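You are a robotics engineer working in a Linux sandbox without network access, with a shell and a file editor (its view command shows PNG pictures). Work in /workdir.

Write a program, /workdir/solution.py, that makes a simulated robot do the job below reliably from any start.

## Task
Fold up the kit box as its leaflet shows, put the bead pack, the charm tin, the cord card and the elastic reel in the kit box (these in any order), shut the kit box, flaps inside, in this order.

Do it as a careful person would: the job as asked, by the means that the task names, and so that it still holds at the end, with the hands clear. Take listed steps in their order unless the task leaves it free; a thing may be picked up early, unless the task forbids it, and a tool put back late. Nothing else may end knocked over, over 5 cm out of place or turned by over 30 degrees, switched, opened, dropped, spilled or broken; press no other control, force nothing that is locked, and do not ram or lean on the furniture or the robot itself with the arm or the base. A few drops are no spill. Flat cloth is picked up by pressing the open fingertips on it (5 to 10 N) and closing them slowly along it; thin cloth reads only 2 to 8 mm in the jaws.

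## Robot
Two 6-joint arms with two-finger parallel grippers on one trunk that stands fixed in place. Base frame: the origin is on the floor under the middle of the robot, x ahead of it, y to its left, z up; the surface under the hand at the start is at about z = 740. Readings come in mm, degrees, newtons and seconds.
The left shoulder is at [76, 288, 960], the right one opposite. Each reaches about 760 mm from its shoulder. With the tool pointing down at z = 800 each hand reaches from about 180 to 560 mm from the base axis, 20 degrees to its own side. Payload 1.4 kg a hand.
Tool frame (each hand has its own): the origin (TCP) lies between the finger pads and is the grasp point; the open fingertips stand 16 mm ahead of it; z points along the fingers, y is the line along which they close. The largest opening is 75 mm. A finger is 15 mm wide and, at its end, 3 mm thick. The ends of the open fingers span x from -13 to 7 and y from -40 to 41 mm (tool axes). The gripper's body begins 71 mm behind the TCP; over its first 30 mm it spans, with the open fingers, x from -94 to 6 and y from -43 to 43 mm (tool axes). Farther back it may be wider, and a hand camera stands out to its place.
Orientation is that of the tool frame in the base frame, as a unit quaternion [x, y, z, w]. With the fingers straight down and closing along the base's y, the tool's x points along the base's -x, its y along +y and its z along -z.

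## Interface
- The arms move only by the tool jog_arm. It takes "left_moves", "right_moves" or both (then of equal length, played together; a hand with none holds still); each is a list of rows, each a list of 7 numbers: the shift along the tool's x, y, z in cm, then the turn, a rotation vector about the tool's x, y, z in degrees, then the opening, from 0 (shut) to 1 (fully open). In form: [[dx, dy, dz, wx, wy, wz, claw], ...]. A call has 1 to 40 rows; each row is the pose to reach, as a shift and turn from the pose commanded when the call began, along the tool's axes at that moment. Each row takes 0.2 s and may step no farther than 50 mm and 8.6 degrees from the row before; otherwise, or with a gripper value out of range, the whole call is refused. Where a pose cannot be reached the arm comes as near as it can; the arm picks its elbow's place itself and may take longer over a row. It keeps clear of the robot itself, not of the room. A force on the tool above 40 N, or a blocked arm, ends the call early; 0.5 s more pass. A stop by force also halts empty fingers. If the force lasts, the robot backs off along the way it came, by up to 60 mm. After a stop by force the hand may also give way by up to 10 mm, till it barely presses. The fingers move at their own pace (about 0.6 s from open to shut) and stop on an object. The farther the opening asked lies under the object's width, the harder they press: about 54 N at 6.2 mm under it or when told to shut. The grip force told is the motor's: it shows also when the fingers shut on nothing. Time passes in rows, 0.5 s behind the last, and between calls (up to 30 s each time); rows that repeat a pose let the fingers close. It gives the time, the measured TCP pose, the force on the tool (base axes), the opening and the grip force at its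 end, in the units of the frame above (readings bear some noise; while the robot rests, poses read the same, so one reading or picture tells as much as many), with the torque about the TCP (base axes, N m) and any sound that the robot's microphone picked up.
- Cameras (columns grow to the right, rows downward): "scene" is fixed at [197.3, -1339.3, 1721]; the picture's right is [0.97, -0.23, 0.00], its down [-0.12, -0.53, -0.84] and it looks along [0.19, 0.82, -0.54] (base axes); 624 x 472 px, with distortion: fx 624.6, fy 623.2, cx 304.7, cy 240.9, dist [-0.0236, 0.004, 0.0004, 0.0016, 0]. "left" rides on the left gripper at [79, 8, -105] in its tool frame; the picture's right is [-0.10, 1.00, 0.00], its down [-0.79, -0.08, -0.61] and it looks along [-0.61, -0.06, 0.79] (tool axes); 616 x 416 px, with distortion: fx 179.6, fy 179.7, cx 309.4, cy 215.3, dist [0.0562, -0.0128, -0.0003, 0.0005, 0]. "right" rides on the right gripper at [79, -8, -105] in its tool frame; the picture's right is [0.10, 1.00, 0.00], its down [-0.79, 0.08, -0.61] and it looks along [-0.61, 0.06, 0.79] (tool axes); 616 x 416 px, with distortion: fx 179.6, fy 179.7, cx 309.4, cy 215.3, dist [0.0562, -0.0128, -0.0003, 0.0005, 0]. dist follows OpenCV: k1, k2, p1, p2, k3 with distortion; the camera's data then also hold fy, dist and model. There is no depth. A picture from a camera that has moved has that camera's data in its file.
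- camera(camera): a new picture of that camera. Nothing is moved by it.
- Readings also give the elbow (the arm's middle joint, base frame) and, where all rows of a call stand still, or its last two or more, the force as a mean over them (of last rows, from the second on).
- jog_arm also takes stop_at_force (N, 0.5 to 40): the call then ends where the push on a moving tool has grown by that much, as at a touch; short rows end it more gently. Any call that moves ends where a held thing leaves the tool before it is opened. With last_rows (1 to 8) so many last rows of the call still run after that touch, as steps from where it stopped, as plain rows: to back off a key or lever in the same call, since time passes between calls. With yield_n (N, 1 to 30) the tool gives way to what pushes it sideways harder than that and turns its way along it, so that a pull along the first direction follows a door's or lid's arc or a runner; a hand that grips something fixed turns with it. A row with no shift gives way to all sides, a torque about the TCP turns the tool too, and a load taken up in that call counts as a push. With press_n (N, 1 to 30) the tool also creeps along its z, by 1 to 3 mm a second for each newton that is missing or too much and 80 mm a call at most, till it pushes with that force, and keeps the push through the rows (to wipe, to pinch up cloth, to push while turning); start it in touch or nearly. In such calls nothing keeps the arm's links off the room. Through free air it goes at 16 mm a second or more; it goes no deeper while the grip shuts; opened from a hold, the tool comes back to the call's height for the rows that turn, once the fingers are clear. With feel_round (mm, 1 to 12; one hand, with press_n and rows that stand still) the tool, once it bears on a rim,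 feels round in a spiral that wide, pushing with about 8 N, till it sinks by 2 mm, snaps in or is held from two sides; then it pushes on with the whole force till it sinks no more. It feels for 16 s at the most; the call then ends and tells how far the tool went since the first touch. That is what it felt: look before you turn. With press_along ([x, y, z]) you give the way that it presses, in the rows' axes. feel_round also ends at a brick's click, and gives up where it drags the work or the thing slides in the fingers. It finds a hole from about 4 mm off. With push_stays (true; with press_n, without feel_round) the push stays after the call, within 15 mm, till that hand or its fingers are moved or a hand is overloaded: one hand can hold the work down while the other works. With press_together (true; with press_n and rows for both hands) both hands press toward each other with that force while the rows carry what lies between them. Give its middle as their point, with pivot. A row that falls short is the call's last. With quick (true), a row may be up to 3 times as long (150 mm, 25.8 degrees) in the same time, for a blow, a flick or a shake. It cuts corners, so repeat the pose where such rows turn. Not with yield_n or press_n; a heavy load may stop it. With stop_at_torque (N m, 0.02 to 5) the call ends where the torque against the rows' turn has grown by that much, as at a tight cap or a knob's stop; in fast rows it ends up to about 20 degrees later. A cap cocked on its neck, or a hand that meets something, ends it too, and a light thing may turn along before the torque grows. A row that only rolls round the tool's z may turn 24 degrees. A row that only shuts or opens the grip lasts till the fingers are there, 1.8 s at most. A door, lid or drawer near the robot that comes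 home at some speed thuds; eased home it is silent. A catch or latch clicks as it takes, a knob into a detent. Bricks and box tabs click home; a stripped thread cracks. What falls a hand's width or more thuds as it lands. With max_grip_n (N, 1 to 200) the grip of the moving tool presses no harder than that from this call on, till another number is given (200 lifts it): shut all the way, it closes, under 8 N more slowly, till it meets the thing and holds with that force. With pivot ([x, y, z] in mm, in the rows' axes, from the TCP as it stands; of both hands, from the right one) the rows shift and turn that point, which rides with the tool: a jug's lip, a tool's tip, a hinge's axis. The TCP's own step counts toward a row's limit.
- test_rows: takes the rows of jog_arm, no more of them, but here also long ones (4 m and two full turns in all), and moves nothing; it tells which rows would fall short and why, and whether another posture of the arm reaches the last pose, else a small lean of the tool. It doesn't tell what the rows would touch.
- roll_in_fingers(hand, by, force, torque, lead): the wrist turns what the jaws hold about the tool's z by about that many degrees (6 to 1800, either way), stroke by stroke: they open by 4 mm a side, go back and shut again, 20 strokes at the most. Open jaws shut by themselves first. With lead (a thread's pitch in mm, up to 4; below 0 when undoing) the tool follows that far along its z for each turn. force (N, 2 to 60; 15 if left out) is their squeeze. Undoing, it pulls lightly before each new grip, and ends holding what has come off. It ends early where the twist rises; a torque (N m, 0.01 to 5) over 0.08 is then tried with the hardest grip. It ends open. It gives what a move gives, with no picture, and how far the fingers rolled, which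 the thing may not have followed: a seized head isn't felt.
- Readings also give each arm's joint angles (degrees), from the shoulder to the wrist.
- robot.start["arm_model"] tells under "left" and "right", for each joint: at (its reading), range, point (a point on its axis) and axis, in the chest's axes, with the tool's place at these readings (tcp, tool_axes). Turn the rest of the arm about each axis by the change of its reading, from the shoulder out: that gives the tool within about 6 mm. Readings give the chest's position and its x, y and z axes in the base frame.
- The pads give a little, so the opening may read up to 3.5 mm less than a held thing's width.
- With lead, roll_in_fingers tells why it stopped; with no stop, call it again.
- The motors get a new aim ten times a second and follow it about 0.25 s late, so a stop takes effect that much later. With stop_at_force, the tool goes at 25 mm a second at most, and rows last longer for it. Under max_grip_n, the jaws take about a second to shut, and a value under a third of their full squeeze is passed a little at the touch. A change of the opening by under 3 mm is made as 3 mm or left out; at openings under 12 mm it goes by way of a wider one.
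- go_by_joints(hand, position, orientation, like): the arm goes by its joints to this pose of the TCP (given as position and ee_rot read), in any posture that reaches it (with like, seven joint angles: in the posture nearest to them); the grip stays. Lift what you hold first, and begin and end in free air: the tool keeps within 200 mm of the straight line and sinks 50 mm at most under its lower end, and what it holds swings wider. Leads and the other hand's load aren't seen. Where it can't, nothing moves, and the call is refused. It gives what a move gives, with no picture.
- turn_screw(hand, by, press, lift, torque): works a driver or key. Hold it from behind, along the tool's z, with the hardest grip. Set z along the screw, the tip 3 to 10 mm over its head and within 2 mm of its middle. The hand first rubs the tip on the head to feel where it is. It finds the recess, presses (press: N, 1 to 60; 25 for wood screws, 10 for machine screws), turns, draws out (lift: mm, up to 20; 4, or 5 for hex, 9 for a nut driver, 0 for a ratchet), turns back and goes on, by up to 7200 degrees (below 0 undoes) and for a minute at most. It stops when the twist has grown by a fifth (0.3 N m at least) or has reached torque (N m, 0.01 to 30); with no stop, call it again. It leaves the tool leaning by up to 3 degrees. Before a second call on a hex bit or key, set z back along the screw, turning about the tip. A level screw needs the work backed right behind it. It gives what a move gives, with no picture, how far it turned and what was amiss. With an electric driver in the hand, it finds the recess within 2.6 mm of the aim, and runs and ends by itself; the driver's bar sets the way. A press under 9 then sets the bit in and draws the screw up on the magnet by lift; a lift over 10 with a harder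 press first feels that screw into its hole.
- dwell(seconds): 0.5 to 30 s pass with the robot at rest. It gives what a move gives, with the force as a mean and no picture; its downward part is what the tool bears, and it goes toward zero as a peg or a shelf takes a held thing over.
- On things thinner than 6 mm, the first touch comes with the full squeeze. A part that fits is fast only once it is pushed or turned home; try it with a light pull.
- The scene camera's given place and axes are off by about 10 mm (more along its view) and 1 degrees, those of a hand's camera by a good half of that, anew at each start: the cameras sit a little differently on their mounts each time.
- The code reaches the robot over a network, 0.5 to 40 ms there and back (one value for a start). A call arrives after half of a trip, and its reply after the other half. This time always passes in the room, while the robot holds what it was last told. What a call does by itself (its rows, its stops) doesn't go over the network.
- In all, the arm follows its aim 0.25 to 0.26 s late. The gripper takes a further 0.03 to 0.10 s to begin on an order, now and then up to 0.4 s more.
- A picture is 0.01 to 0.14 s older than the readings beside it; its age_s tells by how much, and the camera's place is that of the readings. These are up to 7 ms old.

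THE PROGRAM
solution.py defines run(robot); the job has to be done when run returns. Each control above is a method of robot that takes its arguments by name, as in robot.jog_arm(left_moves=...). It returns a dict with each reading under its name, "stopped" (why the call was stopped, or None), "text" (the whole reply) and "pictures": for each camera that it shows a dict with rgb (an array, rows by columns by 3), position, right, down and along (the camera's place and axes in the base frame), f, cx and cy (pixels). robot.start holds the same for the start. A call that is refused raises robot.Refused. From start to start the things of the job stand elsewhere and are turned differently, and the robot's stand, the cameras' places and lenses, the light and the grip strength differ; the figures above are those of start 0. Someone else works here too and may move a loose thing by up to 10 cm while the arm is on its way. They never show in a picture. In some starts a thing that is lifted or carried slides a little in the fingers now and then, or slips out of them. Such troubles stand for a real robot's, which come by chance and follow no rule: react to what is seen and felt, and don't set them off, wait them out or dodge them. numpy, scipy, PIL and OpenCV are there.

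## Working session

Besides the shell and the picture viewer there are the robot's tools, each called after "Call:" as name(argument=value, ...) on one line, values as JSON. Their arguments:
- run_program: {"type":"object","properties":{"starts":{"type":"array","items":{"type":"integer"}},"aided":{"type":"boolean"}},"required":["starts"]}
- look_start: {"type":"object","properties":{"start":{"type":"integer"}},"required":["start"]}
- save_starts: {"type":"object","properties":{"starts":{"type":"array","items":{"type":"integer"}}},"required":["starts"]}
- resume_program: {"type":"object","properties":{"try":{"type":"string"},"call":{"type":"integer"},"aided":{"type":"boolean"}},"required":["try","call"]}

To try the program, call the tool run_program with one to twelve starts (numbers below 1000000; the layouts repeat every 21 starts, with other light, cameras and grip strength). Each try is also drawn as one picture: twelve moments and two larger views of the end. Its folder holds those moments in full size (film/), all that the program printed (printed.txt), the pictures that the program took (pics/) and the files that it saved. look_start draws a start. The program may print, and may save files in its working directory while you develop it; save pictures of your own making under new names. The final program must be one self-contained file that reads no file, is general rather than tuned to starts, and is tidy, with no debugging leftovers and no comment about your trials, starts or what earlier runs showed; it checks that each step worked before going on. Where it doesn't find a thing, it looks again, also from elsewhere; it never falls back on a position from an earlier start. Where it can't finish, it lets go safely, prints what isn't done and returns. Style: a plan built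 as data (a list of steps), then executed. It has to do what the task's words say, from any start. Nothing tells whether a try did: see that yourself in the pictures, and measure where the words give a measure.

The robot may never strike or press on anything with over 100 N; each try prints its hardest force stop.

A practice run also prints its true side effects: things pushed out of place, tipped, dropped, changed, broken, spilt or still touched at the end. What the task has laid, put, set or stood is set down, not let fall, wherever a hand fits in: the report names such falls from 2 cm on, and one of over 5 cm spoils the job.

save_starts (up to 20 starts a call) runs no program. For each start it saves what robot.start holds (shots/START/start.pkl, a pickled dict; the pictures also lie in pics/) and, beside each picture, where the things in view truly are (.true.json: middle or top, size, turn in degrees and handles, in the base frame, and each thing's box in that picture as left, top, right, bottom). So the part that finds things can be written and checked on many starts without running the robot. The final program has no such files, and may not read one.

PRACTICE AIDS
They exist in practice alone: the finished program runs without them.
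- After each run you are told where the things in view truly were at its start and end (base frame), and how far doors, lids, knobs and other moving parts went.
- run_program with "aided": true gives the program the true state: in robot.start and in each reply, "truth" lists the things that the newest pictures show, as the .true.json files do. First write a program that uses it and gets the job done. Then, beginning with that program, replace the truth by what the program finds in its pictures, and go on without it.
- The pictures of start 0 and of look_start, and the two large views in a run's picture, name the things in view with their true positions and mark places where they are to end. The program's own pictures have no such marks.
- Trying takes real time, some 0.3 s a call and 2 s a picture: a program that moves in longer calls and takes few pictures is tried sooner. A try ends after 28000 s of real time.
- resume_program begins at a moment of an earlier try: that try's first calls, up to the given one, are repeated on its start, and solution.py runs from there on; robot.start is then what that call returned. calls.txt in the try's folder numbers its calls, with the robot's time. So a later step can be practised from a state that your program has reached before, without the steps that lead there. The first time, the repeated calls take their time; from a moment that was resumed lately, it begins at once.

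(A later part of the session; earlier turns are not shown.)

```bash
cd /workdir/dev; cat lib1.py rig2.py rig3.py
```

```text
import numpy as np, cv2, time, pickle
from scipy.spatial.transform import Rotation as Rot
np.set_printoptions(precision=1,suppress=True,linewidth=200)
def unit(v):
    v=np.asarray(v,float); return v/np.linalg.norm(v)
def rv(axis,deg): return Rot.from_rotvec(unit(axis)*np.radians(deg)).as_matrix()
def pose(R,p):
    T=np.eye(4);T[:3,:3]=R;T[:3,3]=p;return T
def inv(T): return pose(T[:3,:3].T,-T[:3,:3].T@T[:3,3])
def frame(z,x):
    z=unit(z);x=np.asarray(x,float);x=unit(x-z*(x@z));return np.column_stack([x,np.cross(z,x),z])
def rotvec(R): return np.degrees(Rot.from_matrix(R).as_rotvec())
def between(A,B,s): return pose(A[:3,:3]@Rot.from_rotvec(np.radians(rotvec(A[:3,:3].T@B[:3,:3]))*s).as_matrix(),A[:3,3]*(1-s)+B[:3,3]*s)
def read(r,h): return pose(Rot.from_quat(r[h+'_ee_rot']).as_matrix(),r[h+'_position'])
class Rig:
    def __init__(s,robot):
        s.robot=robot;s.r=robot.start;s.cmd={h:read(s.r,h) for h in('left','right')};s.claw={h:s.r[h+'_finger_gap']/75 for h in s.cmd}
        s.claw={h:min(1,c) for h,c in s.claw.items()}
    def at(s,h): return read(s.r,h)
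    def go(s,mm=30,deg=7,hold=0,claw={},opt={},**goals):
        n=1
        for h,T in goals.items():
            D=inv(s.cmd[h])@T
            n=max(n,int(np.ceil(max(np.linalg.norm(D[:3,3])/mm,np.linalg.norm(rotvec(D[:3,:3]))/deg))))
        P={h:[between(s.cmd[h],T,min(1,(i+1)/n)) for i in range(n+hold)] for h,T in goals.items()}
        s.claw.update(claw)
        return s.play(P,opt)
    def play(s,P,opt={}):
        n=len(next(iter(P.values())))
        for a in range(0,n,40):
            kw={}
            for h,L in P.items():
                I=inv(s.cmd[h]);rows=[]
                for T in L[a:a+40]:
                    D=I@T;rows.append([*map(float,D[:3,3]/10),*map(float,rotvec(D[:3,:3])),float(s.claw[h])])
                kw[h+'_moves']=rows;s.cmd[h]=L[a:a+40][-1]
            s.r=s.robot.jog_arm(**kw,**opt)
            if s.r['stopped']: print('STOPPED',s.r['stopped']);break
        return s.r
    def show(s,h):
        T=s.at(h);C=s.cmd[h]
        print(h,'t',s.r['clock'],'pos',T[:3,3],'err',T[:3,3]-C[:3,3],'rot err',rotvec(T[:3,:3]@C[:3,:3].T),'F',s.r[h+'_wrist_force'],'q',s.r[h+'_joint angles'])
BASE={'left':np.array([60.,300.,960.]),'right':np.array([60.,-300.,960.])}
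SIGN={'left':-1.,'right':1.}
L0,L1,L2,BEND,L3,TOOLX,TOOLZ=20.,264.,252.2,13.76,74.,44.,166.3
LIM=np.array([[-148,173],[-88,118],[2,175],[-88,88],[2,178],[-118,118]],float)
def Rx(a): c,s=np.cos(np.radians(a)),np.sin(np.radians(a));return np.array([[1,0,0],[0,c,-s],[0,s,c]])
def Ry(a): c,s=np.cos(np.radians(a)),np.sin(np.radians(a));return np.array([[c,0,s],[0,1,0],[-s,0,c]])
def Rz(a): c,s=np.cos(np.radians(a)),np.sin(np.radians(a));return np.array([[c,-s,0],[s,c,0],[0,0,1]])
def chain(h,q):
    s=SIGN[h];R=Rz(s*q[0]);p2=BASE[h]+R[:,0]*L0
    p3=p2+(R@Ry(q[1]))[:,2]*L1;p4=p3+(R@Ry(q[1]+q[2]-BEND))[:,2]*L2
    R4=R@Ry(q[1]+q[2]+q[3]);w=p4+R4[:,2]*L3
    R5=R4@Rx(s*(q[4]-90));R6=R5@Rz(s*q[5])
    T=pose(R6,w+R6@[TOOLX,0,TOOLZ])
    return T,np.array([BASE[h],p2,p3,p4,w,w]),np.array([[0,0,s],R[:,1],R[:,1],R[:,1],s*R4[:,0],s*R5[:,2]])
def fk(h,q): return chain(h,q)[0]
def ik(h,T):
    s=SIGN[h];w=T[:3,3]-T[:3,:3]@[TOOLX,0,TOOLZ]-BASE[h]
    hd=np.degrees(np.arctan2(w[1],w[0]));M=Rz(-hd)@T[:3,:3];z=M[:,2]
    yaw=-np.degrees(np.arcsin(np.clip(z[1],-1,1)));pit=np.degrees(np.arctan2(z[0],z[2]))%360
    N=(Ry(pit)@Rx(yaw)).T@M;roll=np.degrees(np.arctan2(N[1,0],N[0,0]))
    r=np.hypot(w[0],w[1])-L0-L3*np.sin(np.radians(pit));u=w[2]-L3*np.cos(np.radians(pit));d=np.hypot(r,u)
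    c=(d*d-L1*L1-L2*L2)/(2*L1*L2)
    e=np.degrees(np.arccos(c)) if abs(c)<=1 else -(d-L1-L2)
    q2=np.degrees(np.arctan2(r,u)-np.arctan2(L2*np.sin(np.radians(max(e,0))),L1+L2*np.cos(np.radians(max(e,0)))))
    q3=e+BEND
    return np.array([s*hd,q2,q3,pit-q2-q3,90+s*yaw,s*roll])
def slack(h,T):
    q=ik(h,T);m=np.minimum(q-LIM[:,0],LIM[:,1]-q);m[2]=min(m[2],q[2]-BEND-12);return m.min()
def joints(r,h): return np.delete(r[h+'_joint angles'],2)
CAL={'left':([-0.2,-0.3,1.6,0.9,1.7,1.0],[11.1,-4.9,1.7]),'right':([1.0,0.6,-0.5,5.2,1.4,2.3],[23.8,-4.9,-2.5])}
BAND=np.array([.22,.8,.55,.4,.5,.35]);KP=np.array([80,80,80,40,10,10.])
HANDS=('left','right')
def hand(tip,z,x,y=0,xo=0):
    R=frame(z,x);return pose(R,np.asarray(tip,float)-R@[xo,y,15.5])
class Rig2:
    def __init__(s,robot):
        s.robot=robot;s.r=robot.start;s.cmd={h:read(s.r,h) for h in HANDS};s.claw={h:min(1,s.r[h+'_finger_gap']/75) for h in HANDS}
        s.B=pose(Rz(-93),[462,67,740]);s.aim={h:s.true(h) for h in HANDS};s.lean={h:np.zeros(6) for h in HANDS};s.F={h:np.zeros(3) for h in HANDS};s.ang={};s.off={h:np.zeros(6) for h in HANDS}
        s.see()
    def bad(s,h,q):
        if not getattr(s.robot,'dry',0): raise Exception(f'unreachable {h} {q}')
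        print('  UNREACHABLE',h,q)
    def see(s):
        for t in s.r.get('truth',[]):
            if 'now' in t: s.ang[t['name'][8:]]=t['now']
            if t['name']=='kit box': s.box=t
            s.things={**getattr(s,'things',{}),t['name']:t}
    def q(s,h): return ik(h,read(s.r,h))
    def true(s,h):
        T=fk(h,s.q(h)+CAL[h][0]);T[:3,3]+=CAL[h][1];return T
    def toq(s,h,T):
        T=T.copy();T[:3,3]-=CAL[h][1];return ik(h,T)-CAL[h][0]
    def ff(s,h,q,F):
        T,P,A=chain(h,q);tip=(T@[0,0,15,1])[:3];return np.degrees((np.cross((tip-P)/1000,F)*A).sum(1)/KP)
    def go(s,mm=30,deg=6,claw={},F={},opt={},hold=0,**goals):
        """goals: box-frame poses or lists; F: force the hand exerts, box frame"""
        goals={h:[s.B@T for T in (G if isinstance(G,list) else [G])] for h,G in goals.items()};m=max(map(len,goals.values()))
        goals={h:[s.aim[h]]+G+G[-1:]*(m-len(G)) for h,G in goals.items()};P={h:[] for h in goals}
        for k in range(m):
            n=1
            for h,G in goals.items():
                D=inv(G[k])@G[k+1];n=max(n,int(np.ceil(max(np.linalg.norm(D[:3,3])/mm,np.linalg.norm(rotvec(D[:3,:3]))/deg))))
            for h,G in goals.items(): P[h]+=[between(G[k],G[k+1],(i+1)/n) for i in range(n)]
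        Q={};n=len(P[h]);at=lambda k,i:P[k][i] if k in P else s.aim[k]
        d=min((gap_between(at('left',i),at('right',i)) for i in range(n)),key=lambda t:t[0])
        if d[0]<5: print('  HANDS CLOSE',d)
        for k in P:
            b=np.array([balls(k,T) for T in P[k]]);near=(b[:,:11,0]-b[:,:11,3]).min();low=(b[:,:11,2]-b[:,:11,3]).min()-740
            if near<185 or low<26: print('  BODY',k,'x',round(near),'z',round(low))
        for h in P:
            P[h]+=P[h][-1:]*hold;prev=s.toq(h,s.aim[h]);Q[h]=[];F1=s.B[:3,:3]@F.get(h,np.zeros(3))
            for i,T in enumerate(P[h]):
                q=s.toq(h,T);sl=np.minimum(q-LIM[:,0],LIM[:,1]-q);sl[2]=q[2]-BEND-8
                if sl.min()<0: s.bad(h,q)
                s.lean[h]=np.clip(s.lean[h]+(q-prev)/.25,-1,1);prev=q;w=min(1,(i+1)/2)
                Q[h].append(q+s.lean[h]*BAND+s.ff(h,q,F1*w+s.F[h]*(1-w)))
            s.aim[h]=P[h][-1];s.F[h]=F1
        s.claw.update(claw);return s.play(Q,opt)
    def play(s,Q,opt={}):
        s.qc=getattr(s,'qc',{});P={h:[fk(h,q) for q in L] for h,L in Q.items()};prev=dict(s.cmd);R={h:[] for h in P}
        for i in range(len(next(iter(P.values())))):
            n=1
            for h in P:
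                D=inv(prev[h])@P[h][i];n=max(n,int(np.ceil(max(np.linalg.norm(D[:3,3])/48,np.linalg.norm(rotvec(D[:3,:3]))/8.4))))
            for h in P: R[h]+=[between(prev[h],P[h][i],(k+1)/n) for k in range(n)];prev[h]=P[h][i];s.qc[h]=Q[h][-1]
        a=0
        while a<len(R[h]):
            kw={}
            for h,L in R.items():
                I=inv(s.cmd[h]);kw[h+'_moves']=[[*map(float,(I@T)[:3,3]/10),*map(float,rotvec((I@T)[:3,:3])),float(s.claw[h])] for T in L[a:a+40]];s.cmd[h]=L[a:a+40][-1]
            s.r=s.robot.jog_arm(**kw,**opt);s.see()
            extra=[l for l in s.r['text'].split('\n') if not l.startswith(('left_','right_','chest','clock','left joints','right joints'))]
            if extra: print('  !!',extra)
            m=[l for l in extra if 'left the tool' in l]
            if m:
                for h in R: s.cmd[h]=read(s.r,h)
                k=int(m[0].split('row ')[1].split()[0]);a0=a;a=min(a+max(k-2,0),len(R[h])-1)
                for h in R:
                    D=inv(s.cmd[h])@R[h][a];R[h][a:a]=[between(s.cmd[h],R[h][a],f) for f in(.25,.5,.75)]
                continue
            if s.r['stopped'] or any('short' in l for l in extra):
                for h in R: s.cmd[h]=read(s.r,h);s.aim[h]=s.true(h);s.F[h]=np.zeros(3)
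                break
            a+=40
        return s.r
    def settle(s,*hs,n=2):
        for _ in range(n):
            Q={}
            for h in hs:
                t=s.toq(h,s.aim[h]);e=t-s.q(h);d=s.qc[h]-s.q(h);same=(e*d>0)&(abs(d)>BAND*.5)
                Q[h]=[np.where(abs(e)<.08,s.qc[h],np.where(same,s.qc[h]+e,t+np.sign(e)*BAND*.9))]
            s.play(Q)
    def show(s,tag,*hs):
        o=f'{tag} t{s.r["clock"]:.0f}'
        for h in hs:
            T=inv(s.B)@s.true(h);A=inv(s.B)@s.aim[h];tp=lambda T:(T@[0,0,15.5,1])[:3]
            o+=f' {h[0]} tip {tp(T)} e {tp(T)-tp(A)} F {s.B[:3,:3].T@s.r[h+"_wrist_force"]} g {s.r[h+"_finger_gap"]:.0f}'
        ab=lambda k:''.join(w[0] for w in k.split())
        b=s.box;print(o,'|',' '.join(f'{ab(k)}={v:.0f}' for k,v in s.ang.items() if abs(v)>.9),'|',(inv(s.B)@[*b['centre'],1])[:3],b['yaw'],b['tilt'] or '')
    def pic(s,*cs):
        for c in cs: r=s.robot.camera(camera=c);k=s.r;s.r=r;s.see();s.r=k
def lean(deg,az):
    "tool z pointing down, the hand leaning toward azimuth az (box frame)"
    return Rz(az)@[-np.sin(np.radians(deg)),0,-np.cos(np.radians(deg))]
X=[0,-1,0]
def tipof(T): return (T@[0,0,15.5,1])[:3]
class Rig3(Rig2):
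    def tip(s,h): return tipof(inv(s.B)@s.true(h))
    def force(s,h):
        "force the hand exerts, from the joints' deflection (box frame)"
        q=s.q(h);T,P,A=chain(h,q);J=np.cross(A,(tipof(T)-P)/1000);tau=np.radians(s.qc[h]-q-s.lean[h]*BAND)*KP
        W=1/(np.radians(BAND)*KP)
        return s.B[:3,:3].T@np.linalg.lstsq(J*W[:,None],tau*W,rcond=None)[0]
    def rebox(s):
        b=s.box;s.B=pose(Rz(b['yaw']),[*b['centre'][:2],740])
    def hold(s,h,x,y,F=18,l=35,az=None):
        az=(180 if h=='left' else 0) if az is None else az
        H=lambda z:hand([x,y,z],lean(l,az),X)
        s.go(**{h:[H(70),H(10)]},claw={h:0});s.go(**{h:H(2)},F={h:[0,0,-F]},mm=5)
    def up(s,h,z=90):
        T=inv(s.B)@s.true(h);s.aim[h]=s.true(h);T[2,3]+=z-tipof(T)[2];s.go(**{h:T})
    def arc(s,h,o,u,w,R,r,a0,a1,f0,fmax,step=18,tag='',pad=3):
        "push a panel about the hinge through o; u its direction at 0, w at 90 degrees"
        o,u,w=map(np.array,(o,u,w));d=lambda a:u*np.cos(np.radians(a))+w*np.sin(np.radians(a));a=a0;f=f0;stall=0
        for i in range(20):
            b=min(a+step,a1);n=d(b+90)
            s.go(**{h:hand(o+r*d(b)-pad*n,R[:,2],R[:,0])},F={h:f*n},mm=7)
            p=s.tip(h)+pad*n-o;c=np.degrees(np.arctan2(p@w,p@u));c=c+360 if c<-90 else c
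            fe=s.force(h)@d(c+90)
            print(f'{tag} aim{b:.0f} got{c:.0f} r{np.hypot(p@w,p@u):.0f} f{f:.1f} fe{fe:.1f}',s.angs())
            stall=stall+1 if c<a+4 and f>=fmax else 0
            f=np.clip(f+(b-c)*np.pi/180*r*.25+.4,0,fmax);a=c
            if a>a1-3 or stall: break
        return a
    def __init__(s,robot):
        super().__init__(robot);s.log={};s.qc={h:s.q(h) for h in HANDS}
        if STATE: s.__dict__.update(pickle.loads(STATE));s.see()
    def play(s,Q,opt={}):
        r=super().play(Q,opt)
        s.log[r['clock']]=pickle.dumps({k:v for k,v in s.__dict__.items() if k not in('robot','r','log')});pickle.dump(s.log,open('state.pkl','wb'));return r
    def mark(s,tag): s.show('== '+tag)
    def wait(s,t):
        s.r=s.robot.dwell(seconds=t);s.see()
    def angs(s): return ' '.join(f"{''.join(w[0] for w in k.split())}={v:.0f}" for k,v in s.ang.items() if abs(v)>.9)
def about(p,R): return pose(np.eye(3),p)@pose(R,[0,0,0])@pose(np.eye(3),-np.array(p))
cs=lambda a:(np.cos(np.radians(a)),np.sin(np.radians(a)))
```

```bash
cd /workdir/dev; cat model.py ops.py; cat mk.py
```

```text
def mirror(pts): return pts+[(-x,y) for x,y in pts[::-1]]
PANELS={'floor':(None,None,None,mirror([(96.5,-64),(96.5,64)])),
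 'front wall':('floor',(0,-64),(0,-1),mirror([(96.5,-107),(96.5,-64)])),
 'wall top':('front wall',(0,-107),(0,-1),mirror([(93.5,-114),(93.5,-107)])),
 'inner wall':('wall top',(0,-114),(0,-1),mirror([(90.9,-154.8),(93.5,-114)])),
 'back wall':('floor',(0,64),(0,1),mirror([(96,64),(96,107)])),
 'lid':('back wall',(0,107),(0,1),mirror([(92,107),(92,225)])),
 'flap':('lid',(0,225),(0,1),mirror([(86.9,225),(74.5,260)]))}
for h,s in(('left',-1),('right',1)):
    m=lambda pts:[(s*x,y) for x,y in pts[::s]]
    PANELS[h+' side']=('floor',(s*96.5,0),(s,0),m([(96.5,-61),(139.6,-61),(139.6,61),(96.5,61)]))
    PANELS[h+' front ear']=(h+' side',(0,-61),(0,-1),m([(99,-116.3),(127.8,-116.3),(137.8,-96.2),(137.8,-61),(99,-61)]))
    PANELS[h+' back ear']=(h+' side',(0,61),(0,1),m([(99,61),(137.4,61),(137.4,93.7),(127,113.8),(99,113.8)]))
    PANELS[h+' lid wing']=('lid',(s*92,0),(s,0),m([(92,114),(99.2,116.6),(113.4,129.9),(126.1,152.9),(126.1,206.2),(92,218.7)]))
def placed(name,ang):
    parent,o,u,_=PANELS[name]
    if parent is None: return np.eye(4)
    return placed(parent,ang)@about([*o,1.5],rv([u[1],-u[0],0],ang.get(name,0)))
def balls(h,T):
    "spheres that cover hand, camera and forearm"
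    L=[(x,y,-86,22) for x in(-76,-44,-12) for y in(-25,25)]+[(-44,0,z,33) for z in(-120,-145)]+[(80,-8*SIGN[h],-116,24),(45,0,-125,10),(15,0,-125,10),(-20,0,-50,22),(-50,0,-58,20),(-8,0,-18,14),(0,0,8,7)]
    L=np.array(L,float);P=chain(h,ik(h,T))[1]
    return np.vstack([np.c_[L[:,:3]@T[:3,:3].T+T[:3,3],L[:,3]],[[*P[4],40],[*P[3],42]],[[*(P[3]+(P[2]-P[3])*f),38] for f in(.25,.5,.75)]])
def gap_between(L,R):
    a,b=balls('left',L),balls('right',R);D=np.linalg.norm(a[:,None,:3]-b[None,:,:3],axis=2)-a[:,3,None]-b[None,:,3]
    return D.min(),np.unravel_index(D.argmin(),D.shape)
def hand_points(h,gap):
    P=[]
    for z in np.arange(16,-72,-7.):
        for x in np.linspace(7,-13-.93*(16-z),2+int((16-z)/9)+1):
            for s in(-1,1): P+=[(x,s*gap/2,z,0),(x,s*min(gap/2+3+.23*(16-z),max(43,gap/2+12)),z,0)]
    P+=[(x,y,z,0) for x in np.linspace(-94,6,9) for y in np.linspace(-43,43,8) for z in(-71,-101)]
    P+=[(-44,0,z,33) for z in(-120,-145,-170)]+[(80,-8*SIGN[h],-116,24),(45,0,-125,10),(15,0,-125,10)]
    return np.array(P,float)
def clearance(h,T,gap,ang,skip=()):
    "least distance of the hand at T (box frame) to the panels"
    P=hand_points(h,gap);best=(99,'')
    for name,(_,_,_,poly) in PANELS.items():
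        if name in skip: continue
        K=inv(placed(name,ang))@T;Q=P[:,:3]@K[:3,:3].T+K[:3,3];V=np.array(poly,float);E=np.roll(V,-1,0)-V
        if abs(Q[:,2]).min()>60: continue
        D=Q[:,None,:2]-V;t=np.clip((D*E).sum(2)/(E*E).sum(1),0,1);d=np.linalg.norm(D-t[...,None]*E,axis=2).min(1)
        c=E[:,0]*D[...,1]-E[:,1]*D[...,0];d[(c>=0).all(1)|(c<=0).all(1)]=0
        d=np.hypot(d,Q[:,2]-1.5)-P[:,3]-1.5;i=d.argmin();best=min(best,(round(d[i]),name+str(P[i,:3].round())))
    return best
def drag(g,h,goal,at=(0,0),N=6,b=90,l=0,az=0):
    "slide the box to goal (x,y,yaw) under the open fingertips; b: blade direction in box frame"
    g.pic(h);g.rebox();B0=g.B;B1=pose(Rz(goal[2]),[*goal[:2],740]);x=-Rz(b)[:,0]
    H=lambda z:hand([*at,z],lean(l,az),x)
    g.go(**{h:[H(80),H(10)]},claw={h:1});g.go(**{h:H(2)},F={h:[0,0,-N]},mm=5)
    D=inv(B0)@B1;v=(D@H(2)-H(2))[:3,3];v=v/max(np.linalg.norm(v),10)*.55*N
    g.go(**{h:[inv(B0)@between(B0,B1,f)@H(2) for f in np.linspace(0,1,6)[1:]]},F={h:v+[0,0,-N]},mm=8,deg=3,hold=2)
    g.show('dragged',h);g.go(**{h:inv(g.B)@g.true(h)},F={h:[0,0,-2]});g.up(h,70);g.pic(h);g.rebox();print('goal',goal,'got',g.box['centre'],g.box['yaw'])
def front_ear(g,h,s):
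    def P(a,dz=0,r=42,z=27,side=84,e=-1,l=10):
        c,n=cs(side);d=np.array([-s*cs(a)[1],e*cs(a)[0],0]);O=np.array([s*(96.5+35*c),e*61,z+dz])
        for b in range(int(a),200,2):
            x=-np.array([-s*cs(b)[1],e*cs(b)[0],0]);T=hand(O+r*d,-x*cs(l)[1]+[0,0,-cs(l)[0]],x)
            if abs(g.toq(h,g.B@T)[5])<115: return T
    g.go(**{h:P(-5,60)},claw={h:.55});g.go(**{h:P(-5)});g.show('over',h)
    g.go(**{h:P(10)},claw={h:.3});g.go(**{h:P(30)},claw={h:.08},hold=3);g.show('fork',h)
    g.go(**{h:[P(b) for b in np.arange(40,171,10)]},mm=10,deg=8,hold=2);g.show('ear',h)
    g.go(**{h:[P(b) for b in(160,140,120,100,90)]},deg=8);g.show('back',h);g.go(**{h:P(90,50)});g.mark('front ear')
def back_ear(g,h,s):
    c,n=cs(g.ang[h+' side']);u=np.array([0,1,0]);w=np.array([-s,0,0])
    def P(a,r=40,dz=0):
        z=np.interp(a,[25,90],[13,30]);O=np.array([s*(96.5+z*c),61,z+dz]);b=np.interp(a,[0,150],[40,90])
        return hand(O+r*(u*cs(a)[0]+w*cs(a)[1]),lean(22,90-s*90),[-s*cs(b)[0],-cs(b)[1],0])
    g.go(**{h:[P(-45,45,60),P(-45,45)]},claw={h:0})
    for a0,a in((-20,25),(25,80),(80,140),(140,165)):
        g.go(**{h:[P(b) for b in np.linspace(a0,a,6)[1:]]},mm=10,F={h:1.2*(w*cs(a)[0]-u*cs(a)[1])});g.show(f'ear{a}',h)
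    g.go(**{h:[P(140),P(115),P(90),P(70),P(70,40,50)]},mm=15);g.mark('back ear')
XF=[-1,0,0]
def side_grip(s,y=15,x=96.5,z=20,b=X): return hand([s*x,y,z],[0,0,-1],b)
def carry(g,h,T,goal,n=8):
    B0=g.B;B1=pose(Rz(goal[2]),[*goal[:2],740]);up=pose(np.eye(3),[0,0,2])
    g.go(**{h:[inv(B0)@between(B0,B1,f)@up@T for f in np.linspace(0,1,n+1)[1:]]},mm=15,deg=5);g.B=B1;g.go(**{h:T})
def front_path(a,phi,r=24):
    "contact point and its push direction for wall angle a, inner wall turned phi"
    d=lambda t:np.array([0,-cs(t)[0],cs(t)[1]]);n=d(a+phi+90)
    return np.array([35,-64,1.5])+43*d(a)+7*d(a+phi/2)+r*d(a+phi)-3*n,n
def follow(g,h,T):
    "box frame from the hand that grips it at T (box frame)"
    M=g.true(h)@inv(T);yaw=np.degrees(np.arctan2(M[1,0],M[0,0]));p=tipof(g.true(h))-Rz(yaw)@tipof(T)
    g.B=pose(Rz(yaw),[p[0],p[1],740])
def trace(g,h,path,s0,s1,step,f,fmax,holder=None,grip=None,N=18,tag=''):
    "path(s)->(contact point, push direction, hand pose, gap)"
    s=s0;stall=0;T0=None
    for i in range(40):
        b=min(s+step,s1);p,n,T,gap=path(b);n=unit(n+path(s)[1]);kw={h:T};F={h:f*n}
        if holder: kw[holder]=inv(g.B)@g.aim[holder];F[holder]=np.array([-f*n[0]*.5,-f*n[1]*.5,-N])
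        g.go(**kw,F=F,claw={h:gap/75},mm=6)
        if holder: follow(g,holder,grip)
        q=(inv(g.B)@g.true(h)@inv(T)@[*p,1])[:3];S=np.arange(s-20,b+25,1.);D=[np.linalg.norm(path(t)[0]-q) for t in S];c=S[np.argmin(D)]
        print(f'{tag} aim{b:.0f} got{c:.0f} off{q-path(c)[0]} f{f:.1f} g{g.r[h+"_finger_gap"]:.0f}',' '.join(f"{k[0]}{k.split()[-1][0]}={g.ang[k]:.0f}" for k in g.watch),(inv(g.B)@[*g.box['centre'],1])[:3])
        stall=stall+1 if c<s+step/4 and f>=fmax else 0
        f=np.clip(f+(p-q)@n*.25+.2,0,fmax);s=c
        if s>s1-4 or stall>1: break
    return s
def front_path(s,x=10,pitch=15):
    a=min(s,90);phi=s-a;r=np.interp(a,[10,70],[24,31])
    d=lambda t:np.array([0,-cs(t)[0],cs(t)[1]]);n=d(a+phi+90)
    p=np.array([x,-64,1.5])+43*d(a)+7*d(a+phi/2)+r*d(a+phi)-np.interp(a,[10,55],[15,3])*n
    l=np.interp(s,[50,90,135,180,225],[50,35,30,15,0]);gap=max(0,min((phi-10)*1.2,(p[1]-1.5+67.5)/cs(l)[0]+max(0,90-phi)*.5));gap*=gap>12
    R=Ry(-pitch*np.clip((s-50)/80,0,1))@frame(lean(l,270),XF)
    return p,n,hand(p,R[:,2],R[:,0],y=gap/2+1.5,xo=4),gap
def wing_tool(s,a,blade,p,r,y=186,nut=False,side=0):
    w=np.array([s*cs(a)[0],0,cs(a)[1]]);Y=np.array([0,1.,0]);O=np.array([92*s,y,1.5]);out=-w if nut else w
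    return hand(O+r*w+side*np.array([-s*cs(a)[1],0,cs(a)[0]]),-(Y*cs(p)[0]+out*cs(p)[1]),-blade*(out*cs(p)[0]-Y*cs(p)[1]))
def truebox(g):
    "true pose of the tray (from the hinge axes), in the rig's frame"
    t={k['name']:k for k in g.things.values()};c=np.array(t['kit box']['centre'])
    x=unit(t['kit box back wall']['axis']);y=np.array(t['kit box back wall']['pivot'])-np.array(t['kit box front wall']['pivot']);y=unit(y-x*(x@y))
    R=np.c_[x,y,np.cross(x,y)];return inv(g.B)@pose(R,c-R[:,2]*1.5)
CREASE={'right lid wing':([92,186,1.5],[1,0,0],[0,1,0]),'left lid wing':([-92,186,1.5],[-1,0,0],[0,1,0]),'flap':([0,225,1.5],[0,1,0],[1,0,0])}
def fold_tool(name,a,blade,p,r,nut=False,back=0):
    O,u,e=map(np.array,CREASE[name]);w=u*cs(a)[0]+[0,0,cs(a)[1]];out=-w if nut else w;z=-(e*cs(p)[0]+out*cs(p)[1])
    return hand(O+r*w-back*z,z,-blade*(out*cs(p)[0]-e*cs(p)[1]))
BOXPTS=np.array([[x,y,z,1] for x in(-98,98) for y in(-65.5,64) for z in(0,46)]+[[x,219,0,1] for x in(-92,92)]+[[-75,260,0,1],[75,260,0,1]]).T
def place(x,y,yaw,t=0,r=0,z=4):
    M=pose(Rz(yaw)@Rx(t)@Ry(r),[0,0,0])@pose(np.eye(3),[0,60,0]);M[:3,3]+=[x,y,740+z-(M@BOXPTS)[2].min()];return M
class Held:
    "the right hand holds the front wall; the left hand's poses are given in the box's frame"
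    def __init__(s,g,G,at,ang): s.g=g;s.G=G;s.at=np.array(at,float);s.ang=ang;s.E=np.eye(4);s.L=inv(place(*at))@g.B@inv(g.B)@g.aim['left']
    def go(s,Ls,at=None,gap=None,tag='',skip=(),**k):
        g=s.g;Ls=Ls if isinstance(Ls,list) else [Ls];n=1 if at is None else 4;at=s.at if at is None else np.array(at,float);K=[s.L]+Ls;A=[];B=[];worst=(99,'');sl=np.full(6,99.)
        gap=g.claw['left']*75 if gap is None else gap
        for i in range(len(Ls)):
            for j in range(1,n+1):
                f=(i+j/n)/len(Ls);M=inv(g.B)@place(*(s.at*(1-f)+at*f));A.append(M@s.E@between(K[i],K[i+1],j/n));B.append(M@s.G)
                q=ik('left',g.B@A[-1]);m=np.minimum(q-LIM[:,0],LIM[:,1]-q);m[2]=q[2]-BEND-15;sl=np.minimum(sl,m)
            if DRY:
                for f in(.25,.5,.75,1): worst=min(worst,clearance('left',between(K[i],K[i+1],f),gap,s.ang,skip))
        g.go(left=A,**({} if n==1 else dict(right=B)),claw=dict(left=gap/75),**k);s.at=at;s.L=Ls[-1]
        if DRY: print(f'   {tag} slack q{sl.argmin()+1} {sl.min():.0f} clear',worst)
        elif tag:
            D=inv(truebox(g))@inv(g.B)@g.true('left');print(tag,'t',g.r['clock'],'tip err',tipof(D)-tipof(s.L),'g',round(g.r['left_finger_gap']),' '.join(a for a in g.angs().split() if a.split('=')[0] in('bw','l','lf','rlw','llw')))
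    def jump(s,L,tag=''):
        g=s.g;M=place(*s.at);a=ik('left',g.aim['left']);b=ik('left',M@L);n=int(abs(b-a).max()/8)+2;P=[fk('left',a+(b-a)*(i+1)/n) for i in range(n)]
        if DRY: print('   jump',tag,min(clearance('left',inv(M)@T,g.claw['left']*75,s.ang) for T in P))
        g.go(left=[inv(g.B)@T for T in P],deg=8,mm=45);s.L=L
    def put(s,at):
        g=s.g;at=np.array(at,float);P=[place(*(s.at*(1-f)+at*f)) for f in np.linspace(0,1,7)[1:]]
        if DRY: print('   put',min(clearance('left',inv(M)@g.aim['left'],g.claw['left']*75,s.ang) for M in P))
        g.go(right=[inv(g.B)@M@s.G for M in P],mm=15,deg=4);s.at=at;s.L=inv(P[-1])@g.aim['left']
    def fix(s):
        g=s.g;s.E=np.eye(4)
        if not DRY: g.pic('left');s.E=inv(place(*s.at))@g.B@truebox(g);print('fix',s.E[:3,3],rotvec(s.E[:3,:3]))
    def park(s): s.jump(inv(place(*s.at))@hand([400,380,980],lean(30,140),XF),'park')
DRY=False
def fold_flat(H,name,at,fork,nut,at2=None,at3=None,top=135):
    F=lambda a,r=22,back=0:fold_tool(name,a,*fork,r,back=back);N=lambda a,r=32,back=0,out=0:fold_tool(name,(180+a)/2,*nut,r*cs((180-a)/2)[0]-out,True,back);g=H.g
    far=(50,55) if 'left' in name else (35,85) if 'right' in name else (35,35)
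    g.claw['left']=.8;H.put(at);H.jump(F(15,75,60) if 'left' in name else F(15,55,30),'near '+name);H.go(F(15,55,30));g.pic('left');H.go([F(15,45),F(15)],tag='over',mm=12);H.go(F(15),gap=0,hold=3,tag='pinched',skip=[name])
    H.go([F(a) for a in np.linspace(15,top,9)[1:]],at2,hold=2,mm=10,tag='folded',skip=[name]);H.go([F(a) for a in np.linspace(top,top-62,5)[1:]],tag='back',skip=[name]);a=H.ang[name]=top-64
    H.go(F(a),gap=22,hold=1);H.go(F(a,*far),tag='off',mm=15)
    if at3: H.park();H.put(at3)
    H.jump(N(a,back=92,out=10),'round') if 'right' in name else 0;H.jump(N(a,back=65,out=20),'round');g.claw['left']=1;H.go(H.L,hold=2);g.pic('left');H.go([N(a,out=10),N(a)],tag='astride',mm=12)
    for b in(95,120,145,165,180): H.ang[name]=b;H.go(N(b),gap=72*cs((180-b)/2)[1]+3*(b<180),hold=1,tag=f'squeeze{b}',skip=[name,'lid','flap'])
    H.go(N(180),gap=20,hold=1,skip=[name]);H.ang[name]=100;H.go(N(180,out=35,back=60),mm=12,tag='free',skip=[name]);g.pic('left');H.park()
"mk.py exp.py [run-number call]: build an experiment, with the rig's state at that call of an earlier run"
import sys,glob,pickle
src=''.join(open(f'/workdir/dev/{f}').read() for f in('lib1.py','rig2.py','rig3.py','model.py','ops.py',sys.argv[1]))
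st=None
if len(sys.argv)>2:
    d=glob.glob(f'/workdir/runs/{int(sys.argv[2]):03d}_*')[0]
    t=float([l for l in open(d+'/calls.txt') if l.split()[0]==sys.argv[3]][0].split()[1])
    S=pickle.load(open(d+'/state.pkl','rb'));k=min(S,key=lambda c:abs(c-t));print('state at',k,'for',t,d);st=S[k]
open('/workdir/solution.py','w').write(src+f'\nSTATE={st!r}\n')
```

```bash
cd /workdir/dev; for f in e13 e16 e20 e21 e22 e23 e24 e31 e35 e38 e39; do echo "#### $f"; cat $f.py; done
```

```text
#### e13
def run(robot):
    g=Rig3(robot)
    g.go(right=hand([150,-30,120],lean(20,0),X),left=hand([-20,0,60],lean(10,230),X),claw=dict(right=0,left=1))
    P=lambda x,y,z,a=0:hand([x,y,z],lean(0,0),Rz(a)@X)
    g.go(left=P(-20,0,10));g.go(left=P(-20,0,2),F=dict(left=[0,0,-12]),mm=5)
    g.go(left=P(-44,-40,2,8),F=dict(left=[-4,-7,-12]),mm=5,hold=2)
    g.go(left=P(-44,-40,2,8),F=dict(left=[0,0,-3]));g.up('left',50);g.show('up','left');g.rebox()
    h,s,N='left',-1,8
    def Lh(r,z,phi): 
        T=hand([s*r,0,z],lean(phi,0),X);T[:3,3]+=T[:3,1]*np.sign(T[0,1])*s*2;return T
    g.go(left=[Lh(155,50,0),Lh(150,8,0)],claw=dict(left=0));g.hold('right',45,0,20)
    g.go(**{h:Lh(148,0,0)},F={h:[0,0,-3]},mm=5)
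    g.go(**{h:Lh(140,0,0)},F={h:[-3*s,0,-3]},mm=3)
    g.go(**{h:Lh(140,0,0)},F={h:[-N*s,0,-3]},mm=3)
    for a in(10,20,30):
        c,n=np.cos(np.radians(a)),np.sin(np.radians(a));p=min(a/5,4)
        g.go(**{h:Lh(96.5+43*c,43*n,a*.9)},F={h:[-s*(N*c+p*n),0,p*c-N*n]},mm=4,deg=5);g.show(f'up{a}',h)
    g.go(**{h:[Lh(152,20,20),Lh(152,4,-35)]})
    R=frame(lean(35,180),X)
    g.go(left=hand([-131,0,2],R[:,2],X),mm=6)
    g.arc('left',[-96.5,0,1],[-1,0,0],[0,0,1],R,31,10,143,3,7,step=25,tag='L')
    g.up('left',70);g.mark('left up')
    g.up('right',80)
    g.go(right=[hand([165,0,80],lean(35,0),X),hand([160,0,8],lean(35,0),X)])
    def pinch(a,z=25,roll=10):
        M=pose(np.eye(3),[-96.5,0,1])@pose(Ry(-a),[0,0,0]);return M@hand([0,0,z],[0,0,-1],X)
    g.go(left=pinch(10,70),claw=dict(left=.5));g.go(left=pinch(10,18));g.go(left=pinch(10,18),claw=dict(left=0),hold=4);g.show('pinched','left')
    for a in(20,30,40):
        g.go(left=pinch(a,18));g.show(f'tilt{a}','left')
    g.pic('right')
    g.go(right=hand([125,0,3],lean(35,0),X),mm=10);g.show('under','right')
    g.go(left=pinch(15,18));g.show('down','left','right')
    g.go(left=pinch(15,18),claw=dict(left=.5),hold=2);g.go(left=pinch(15,80));g.show('off','right');g.rebox()
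    g.hold('left',-35,0,20,l=30);g.show('held','right')
    g.arc('right',[96.5,0,1],[1,0,0],[0,0,1],frame(lean(35,0),X),31,10,143,3,7,step=25,tag='R')
    g.wait(5);g.show('waited')
    g.up('right',70);g.mark('right up');g.pic('left','right')
#### e16
def about(p,R): return pose(np.eye(3),p)@pose(R,[0,0,0])@pose(np.eye(3),-np.array(p))
def run(robot):
    g=Rig3(robot)
    R=frame(lean(35,180),X)
    g.arc('left',[-96.5,0,1],[-1,0,0],[0,0,1],R,31,140,150,12,12,step=20,tag='L');g.wait(10);g.show('waited')
    g.up('left',70);g.mark('left up')
    g.up('right',50)
    g.hold('right',112,0,15,l=40)
    def pinch(a,z=22):
        p=(about([96.5,0,1],Ry(a))@[-96.5,0,1,1])[:3]
        return pose(Ry(-12+a*.5),p)@hand([0,10,z],[0,0,-1],X)
    g.go(left=pinch(0,70),claw=dict(left=.5));g.go(left=pinch(0));g.go(left=pinch(0),claw=dict(left=0),hold=4);g.show('pinched','left')
    for a in(15,30,40):
        g.go(left=pinch(a));g.show(f'tilt{a}','left')
    g.pic('right')
    g.go(left=[pinch(a) for a in(30,20,14)]);g.show('down','left','right')
    g.up('right',40);g.go(left=pinch(0));g.show('down','left')
    g.go(left=pinch(0),claw=dict(left=.5),hold=2);g.go(left=pinch(0,80));g.show('off','right')
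    g.hold('left',-30,0,20,l=30);g.show('held','right');g.rebox()
    R=frame(lean(35,0),X)
    g.go(right=[hand([160,0,40],R[:,2],X),hand([155,0,4],R[:,2],X)]);g.go(right=hand([131,0,2],R[:,2],X),mm=6)
    g.arc('right',[96.5,0,1],[1,0,0],[0,0,1],R,31,10,143,3,7,step=25,tag='R')
    g.arc('right',[96.5,0,1],[1,0,0],[0,0,1],R,31,140,160,17,17,step=20,tag='R')
    g.up('right',70);g.mark('right up');g.pic('left','right')
#### e20
def run(robot):
    g=Rig3(robot)
    g.up('left',70);g.go(right=hand([160,-30,120],lean(30,0),X))
    drag(g,'left',(415,60,-70),at=(-10,0))
    drag(g,'left',(410,60,-90),at=(-10,0))
    g.hold('left',-50,-10,14,l=25)
    for h,o,s in[('right','left',1),('left','right',-1)]:
        if s<0: g.hold(o,50,-10,14,l=25)
        g.pic(o);g.rebox()
        front_ear(g,h,s);back_ear(g,h,s)
        g.up(o,80)
    g.wait(10);g.pic('left','right');g.mark('end')
#### e21
def run(robot):
    g=Rig3(robot);g.pic('left');g.rebox()
    g.go(right=side_grip(1,0,108,75),left=side_grip(-1,15,103,75),claw=dict(left=.6,right=.6))
    g.go(right=side_grip(1,0,108,22),left=side_grip(-1,15,103,20))
    g.go(right=side_grip(1,0,95,22),left=side_grip(-1,15,96,20),claw=dict(left=.1,right=.1),hold=3);g.show('straight','left','right')
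    g.go(left=side_grip(-1),claw=dict(left=0),hold=3)
    g.go(right=side_grip(1,0,95,22),claw=dict(right=.25),hold=2);g.go(right=[side_grip(1,0,95,90),hand([230,-60,140],lean(20,0),X)]);g.show('released','left')
    T=side_grip(-1);carry(g,'left',T,(420,105,-10));g.pic('left');g.show('carried','left')
    K=inv(pose(Rz(g.box['yaw']),[*g.box['centre'][:2],740]))@g.B;g.rebox();T=K@T
    H=lambda p,l,gap=0:hand(p,lean(l,270),XF,y=gap/2+1.5)
    g.go(left=about([0,260,0],Rx(-4.5))@T,right=H([35,-185,60],55),claw=dict(right=0));g.go(right=H([35,-170,7],55));g.pic('right');g.show('lifted','left','right')
    g.go(right=H([35,-145,6],55),mm=8);g.go(left=T,F=dict(left=[0,0,-10]),mm=5,hold=2);g.show('lowered','left','right');g.mark('under')
    for a in(25,38,50,65,80,92):
        p,n=front_path(a,0)
        if a<50: p=np.array([35,-64-91*cs(a)[0],1.5+91*cs(a)[1]])+[0,13,-18]
        g.go(right=H(p,np.interp(a,[50,90],[55,35])),F=dict(right=2.5*n),mm=7);g.show(f'wall{a}','right')
    g.pic('left','right');g.mark('wall up')
    for phi in(20,40,60,80,100,120,140,160,175):
        p,n=front_path(90,phi);l=np.interp(phi,[0,45,90,135],[35,30,15,0]);gap=min(phi*1.2,(p[1]-1.5+67.5)/cs(l)[0]+max(0,90-phi)*.5)
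        g.go(right=H(p,l,gap),F=dict(right=5*n*(1 if phi<110 else np.array([1,.3,1]))),claw=dict(right=gap/75),mm=4,hold=1);g.show(f'roll{phi}','right')
        if phi in(80,140): g.pic('left')
    g.go(right=hand([35,-59.5,20],[0,0,-1],XF),claw=dict(right=0),hold=5);g.show('squeezed','right');g.pic('left','right');g.mark('squeezed')
    g.go(right=hand([35,-59.5,20],[0,0,-1],XF),claw=dict(right=.5),hold=5);g.show('opened','right');g.pic('left','right')
#### e22
def run(robot):
    g=Rig3(robot);g.pic('left');g.watch=['front wall','wall top','inner wall','right side']
    g.rebox();T=inv(g.B)@g.aim['left'];carry(g,'left',T,(405,90,-10));g.pic('left');g.rebox();G=inv(g.B)@g.true('left');T=inv(g.B)@g.aim['left']
    H=lambda p,l,gap=0:hand(p,lean(l,270),XF,y=gap/2+1.5)
    g.go(left=about([0,260,0],Rx(-5.5))@T,right=H([10,-175,60],50),claw=dict(right=0));g.go(right=H([10,-168,9],50));g.show('lifted','left','right')
    g.go(right=H([10,-140,8],50),mm=8);g.go(left=T,right=H([10,-140,8],50),F=dict(left=[0,-2,-6],right=[0,2,2]),mm=5,hold=2);g.show('lowered','left','right')
    follow(g,'left',G)
    s=trace(g,'right',front_path,12,90,13,2.5,6,'left',G,tag='wall');g.mark('wall up')
    s=trace(g,'right',front_path,s,250,14,4,10,'left',G,tag='roll');g.pic('left');g.mark('rolled')
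    R=Ry(-15)@frame([0,0,-1],XF);Q=hand([10,-60,15],R[:,2],R[:,0],xo=4)
    g.go(right=Q,claw=dict(right=0),hold=5);g.show('squeezed','right');g.pic('left','right');g.mark('squeezed')
    g.go(right=Q,claw=dict(right=.5),hold=5);g.show('opened','right');g.pic('left','right')
#### e23
def run(robot):
    g=Rig3(robot)
    R=Ry(-15)@frame([0,0,-1],XF);Q=lambda gap,z:hand([10,-66+gap/2,z],R[:,2],R[:,0],xo=4)
    for gap,z,f in((20,24,8),(15,21,8),(12,20,10),(12,17,14)):
        g.go(right=Q(gap,z),F=dict(right=[0,0,-f]),claw=dict(right=gap/75),hold=2,mm=4);g.show(f'sq{gap}','right');print(g.r['right_grasp_force'])
    for N,z,f in((8,15,18),(15,12,25),(30,10,30)):
        g.go(right=Q(9,z),F=dict(right=[0,0,-f]),claw=dict(right=0),hold=6,mm=4,opt=dict(max_grip_n=N));g.show(f'N{N}','right');print(g.r['right_grasp_force'])
    g.pic('left')
    g.go(right=Q(9,20),claw=dict(right=.5),hold=5);g.show('opened','right');g.pic('left','right')
#### e24
def run(robot):
    g=Rig3(robot);g.rebox()
    T=inv(g.B)@g.true('left');g.go(left=T,claw=dict(left=.3),hold=3,opt=dict(max_grip_n=200));g.up('left',90);g.go(left=hand([-60,150,130],lean(20,90),XF));g.pic('left');g.show('free','right')
    g.up('right',70)
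    R=Ry(-15)@frame(lean(10,270),XF);Q=lambda z:hand([10,-60.5,z],R[:,2],R[:,0],xo=4)
    g.go(right=Q(65),claw=dict(right=0),hold=2);g.go(right=Q(49),mm=5)
    for f in(3,7,14,22,30):
        g.go(right=Q(47),F=dict(right=[0,0,-f]),hold=3);g.show(f'press{f}','right')
    g.up('right',80);g.pic('right','left');g.show('off');g.wait(20);g.show('later')
#### e31
def run(robot):
    g=Rig3(robot);g.pic('left');g.rebox()
    def P(b,l,ln,r,off=0):
        p=(placed('lid',{'back wall':b,'lid':l})@[0,107+r,-off,1])[:3];return hand(p,lean(ln,90),X,xo=7)
    def rep(t):
        g.pic('left') if not DRY else 0;print(t,'tip',g.tip('left'),'R',g.tip('right'),' '.join(a for a in g.angs().split() if a.split('=')[0] in('bw','l','lf','rlw','llw','rbe','lbe','fw','rs','ls')),(inv(g.B)@[*g.box['centre'],1])[:3],g.box['yaw'],g.box['tilt'])
    g.go(right=inv(g.B)@g.true('right'),claw=dict(right=.4),hold=2);g.up('right',75);g.pic('left');g.rebox()
    Q=lambda z,y=-42:hand([0,y,z],lean(60,270),XF,y=0)
    g.go(right=Q(70),claw=dict(right=0),hold=2);g.go(right=Q(50),mm=6);g.go(right=Q(43),F=dict(right=[0,1,-12]),hold=2);rep('holder');g.pic('right')
    g.go(left=P(16,27,56,150,20),claw=dict(left=.7));g.go(left=P(16,27,55,60,9),mm=12);rep('behind')
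    for b,l,ln,r in((30,32,52,58),(45,36,48,58),(60,40,42,58),(75,42,38,60),(88,42,35,62),(91,50,35,64),(91,58,35,66),(91,66,35,68),(91,72,35,68)):
        a=b+l-90;g.go(left=P(b,l,ln,r),right=Q(43),mm=8,F=dict(left=[0,-2.5*cs(a)[0],-2.5*cs(a)[1]],right=[0,2.5,-12]));rep(f'push {b} {l}')
    g.pic('right');g.mark('entering')
    g.go(right=Q(50),hold=1);g.go(right=[Q(56,-80),hand([0,-85,25],lean(40,270),XF)],mm=10);g.go(right=hand([0,-68,25],lean(40,270),XF),mm=6);rep('backstop');g.pic('right')
    for l in(78,84,90):
        g.go(left=P(91,l,35,68),mm=5,F=dict(left=[0,-1.5,-3.5]));rep(f'push {l}')
    for f in(7,12,18):
        g.go(left=P(90,90,35,68),F=dict(left=[0,-1,-f]),hold=3);rep(f'press {f}')
    g.pic('right');g.mark('pressed')
    g.go(left=P(90,90,35,68,20),mm=4);rep('easing');g.up('left',110);rep('off');g.wait(10);rep('later');g.pic('right')
#### e35
def run(robot):
    g=Rig3(robot);g.pic('left');g.rebox()
    def P(b,l,ln,r,off=0):
        p=(placed('lid',{'back wall':b,'lid':l})@[0,107+r,-off,1])[:3];return hand(p,lean(ln,90),X,xo=7)
    def rep(t):
        g.pic('right') if not DRY else 0;print(t,'L',g.tip('left'),'R',g.tip('right'),F['left'],F['right'],' '.join(a for a in g.angs().split() if a.split('=')[0] in('bw','l','lf','llw')),(inv(g.B)@[*g.box['centre'],1])[:3],g.box['yaw'],g.box['tilt'])
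    F={h:np.zeros(3) for h in HANDS}
    def servo(n=1,k=.15,**G):
        for i in range(n):
            g.go(**G,F=F,mm=5)
            for h in G: F[h]=np.clip(F[h]+k*(tipof(G[h])-g.tip(h))*[.3,1,1],-12,12)
    RR=frame(lean(60,270),XF)@Ry(-22);Q=lambda z,y=-45:hand([0,y,z],RR[:,2],RR[:,0],xo=7)
    g.go(left=[P(40,0,50,190,30)],claw=dict(left=.7))
    g.go(right=Q(70),claw=dict(right=0),hold=2);g.go(right=Q(50),mm=6);g.go(right=Q(43),F=dict(right=[0,1,-12]),hold=2)
    g.go(left=P(42,0,56,40,12),mm=12)
    for b,l,ln,r in((55,5,50,40),(72,10,45,40),(88,20,38,40),(91,40,35,40),(91,50,35,42),(91,58,35,44)):
        a=b+l-90;F['left']=np.array([0,-2.5*cs(a)[0],-3*cs(a)[1]]);g.go(left=P(b,l,ln,r),right=Q(43),mm=8,F=dict(left=F['left'],right=[0,2.5,-12]))
    rep('pushed');F['left']=np.array([0,-.5,-3.5]);servo(2,left=P(90,58,35,44));rep('eased');g.mark('entering')
    def Fp(sg,f,r,off=0,b=90):
        M=placed('flap',{'back wall':b,'lid':180-b-sg,'flap':f});return hand((M@[0,225+r,-off,1])[:3],RR[:,2],RR[:,0],xo=7)
    g.go(right=Q(48),hold=1);g.go(right=[Q(58,-95),Q(125,-105)],mm=12);g.pic('right');g.rebox();sg=180-g.ang['lid']-g.ang['back wall'];f0=g.ang['lid flap']
    if DRY: sg=30
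    L=inv(g.B)@g.true('left');r=np.hypot(*(tipof(L)[1:]-[64,44.5]));print('r',r)
    servo(2,right=Fp(sg,f0,20,14),left=L);rep('at flap');g.mark('at flap')
    ds=df=0
    for s,f in((sg,f0+4),(28,62),(26,74),(24,85),(22,94),(21,100),(20,101),(17,101),(14,100),(11,98)):
        for i in range(2):
            servo(1,left=about([0,64,44.5],Rx(sg-s-ds))@L,right=Fp(s+ds,f+df,20));g.pic('right')
            a=g.ang;s1=180-a['lid']-a['back wall']
            if s1>50 and not DRY: print('sprang open');return
            if i and not DRY: df+=np.clip(.6*(f-a['lid flap']),-5,5);ds+=np.clip(.5*(s-s1),-2,2)
        rep(f'tuck {s:.0f} {f:.0f} ({ds:.0f} {df:.0f})')
        if s==21: g.mark('tucking')
    g.mark('in')
    p=g.tip('right');g.go(right=Q(p[2]+3,p[1]-8),hold=1);rep('ease');g.go(right=[Q(60,-75),Q(90,-75)],mm=8);rep('out')
    RR=frame(lean(35,270),XF)@Ry(-15)
    g.go(right=Q(90,-35))
    for z,f in((60,3),(52,5),(45,8),(45,14)):
        g.go(right=Q(z,-38),F=dict(right=[0,-1,-f]),hold=3,mm=5);rep(f'press {f}')
    g.mark('pressed')
    g.up('left',110);rep('left off');g.up('right',100);rep('right off');g.wait(20);rep('later');g.wait(30);rep('later');g.pic('left')
#### e38
def run(robot):
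    t0=time.time();g=Rig3(robot)
    def P(b,l,ln,r,off=0):
        p=(placed('lid',{'back wall':b,'lid':l})@[0,107+r,-off,1])[:3];return hand(p,lean(ln,90),X,xo=7)
    def rep(t):
        t1=time.time();print(t,f'w{t1-t0:.0f}','L',g.tip('left'),'R',g.tip('right'),F['left'],F['right'],' '.join(a for a in g.angs().split() if a.split('=')[0] in('bw','l','lf')),(inv(g.B)@[*g.box['centre'],1])[:2],g.box['yaw'],g.box['tilt'] or '')
    F={h:np.zeros(3) for h in HANDS}
    def servo(n=1,k=.17,**G):
        for i in range(n):
            g.go(**G,F=F,mm=5,hold=1)
            for h in G: F[h]=np.clip(F[h]+k*(tipof(G[h])-g.tip(h))*[.3,1,1.5],-12,12)
    RR=frame(lean(60,270),XF)@Ry(-22);Q=lambda z,y=-45:hand([0,y,z],RR[:,2],RR[:,0],xo=7)
    F['left']=np.array([0,-1.2,-2.]);servo(2,left=P(90,63,35,54));rep('eased')
    F['right']=np.array([0,0,1.5]);servo(2,right=Q(53));rep('lifted')
    g.go(right=[Q(60,-75),Q(66,-100)],mm=10,F=F);g.pic('right');rep('left it');g.rebox()
    RR=frame(lean(13,270),XF)@Ry(-15)
    L=inv(g.B)@g.true('left');sg=180-g.ang['lid']-g.ang['back wall']
    LL=lambda s:about([0,64,44.5],Rx(sg-s))@L
    servo(3,right=Q(59,-94),left=LL(20));g.pic('right');rep('behind');g.mark('behind')
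    for y,z,s in((-78,59,20),(-72,56,20),(-66,53,21),(-60,51,22),(-55,50,22),(-53,49.5,22),(-53,49.5,22),(-53,49.5,21)):
        servo(1,right=Q(z,y),left=LL(s));g.pic('right');rep(f'sweep {y}')
    if g.ang['lid flap']<92 and not DRY: return
    g.mark('swept')
    for s in(18,14,11):
        servo(1,right=Q(50,-54),left=LL(s));g.pic('right');rep(f'down {s}')
    g.mark('in')
    F['right'][1]=0;servo(1,right=Q(53,-72));g.pic('right');rep('back')
    if g.ang['lid flap']<75 and not DRY: return
    for s in(5,0): servo(1,left=LL(s));rep(f'down {s}')
    F['left']=np.array([0,-3,-12.]);g.go(left=LL(0),F=F,hold=4);g.pic('right');rep('pressed')
    F['left']=np.zeros(3);g.go(left=LL(0),F=F,hold=2);g.up('left',110);g.pic('right');rep('left off');g.wait(10);g.pic('right');rep('later');g.mark('end')
#### e39
def run(robot):
    t0=time.time();g=Rig3(robot)
    def rep(t):
        t1=time.time();print(t,f'w{t1-t0:.0f}','L',g.tip('left'),'R',g.tip('right'),F['left'],F['right'],' '.join(a for a in g.angs().split() if a.split('=')[0] in('bw','l','lf')),(inv(g.B)@[*g.box['centre'],1])[:2],g.box['yaw'],g.box['tilt'] or '')
    F={'left':np.array([0,-2.2,-5.2]),'right':np.array([-1.1,5.5,4.1])}
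    def servo(n=1,k=.2,**G):
        for i in range(n):
            g.go(**G,F=F,mm=5)
            for h in G: F[h]=np.clip(F[h]+k*(tipof(G[h])-g.tip(h))*[.3,1,1.5],-14,14)
    RR=frame(lean(13,270),XF)@Ry(-15);Q=lambda z,y=-45:hand([4,y,z],RR[:,2],RR[:,0],xo=7)
    L=inv(g.B)@g.true('left');sg=26
    LL=lambda s:about([0,64,44.5],Rx(sg-s))@L
    servo(3,right=Q(51,-49),left=LL(21));g.pic('right');rep('further')
    for s in(17,13,10,10):
        servo(1,right=Q(51,-51),left=LL(s));g.pic('right');rep(f'down {s}')
    g.mark('in')
    if 180-g.ang['lid']-g.ang['back wall']>15 and not DRY: return
    F['right'][1]=0;servo(1,right=Q(54,-72));g.pic('right');rep('back')
    if g.ang['lid flap']<75 and not DRY: return
    for s in(3,): servo(1,left=LL(s));rep(f'down {s}')
    F['left']=np.array([0,-3,-13.]);g.go(left=LL(0),F=F,hold=3);g.pic('right');rep('pressed')
    F['left']=np.zeros(3);g.go(left=LL(0),F=F,hold=1);g.up('left',110);g.pic('right');rep('left off');g.wait(5);g.pic('right');rep('later');g.mark('end')
```

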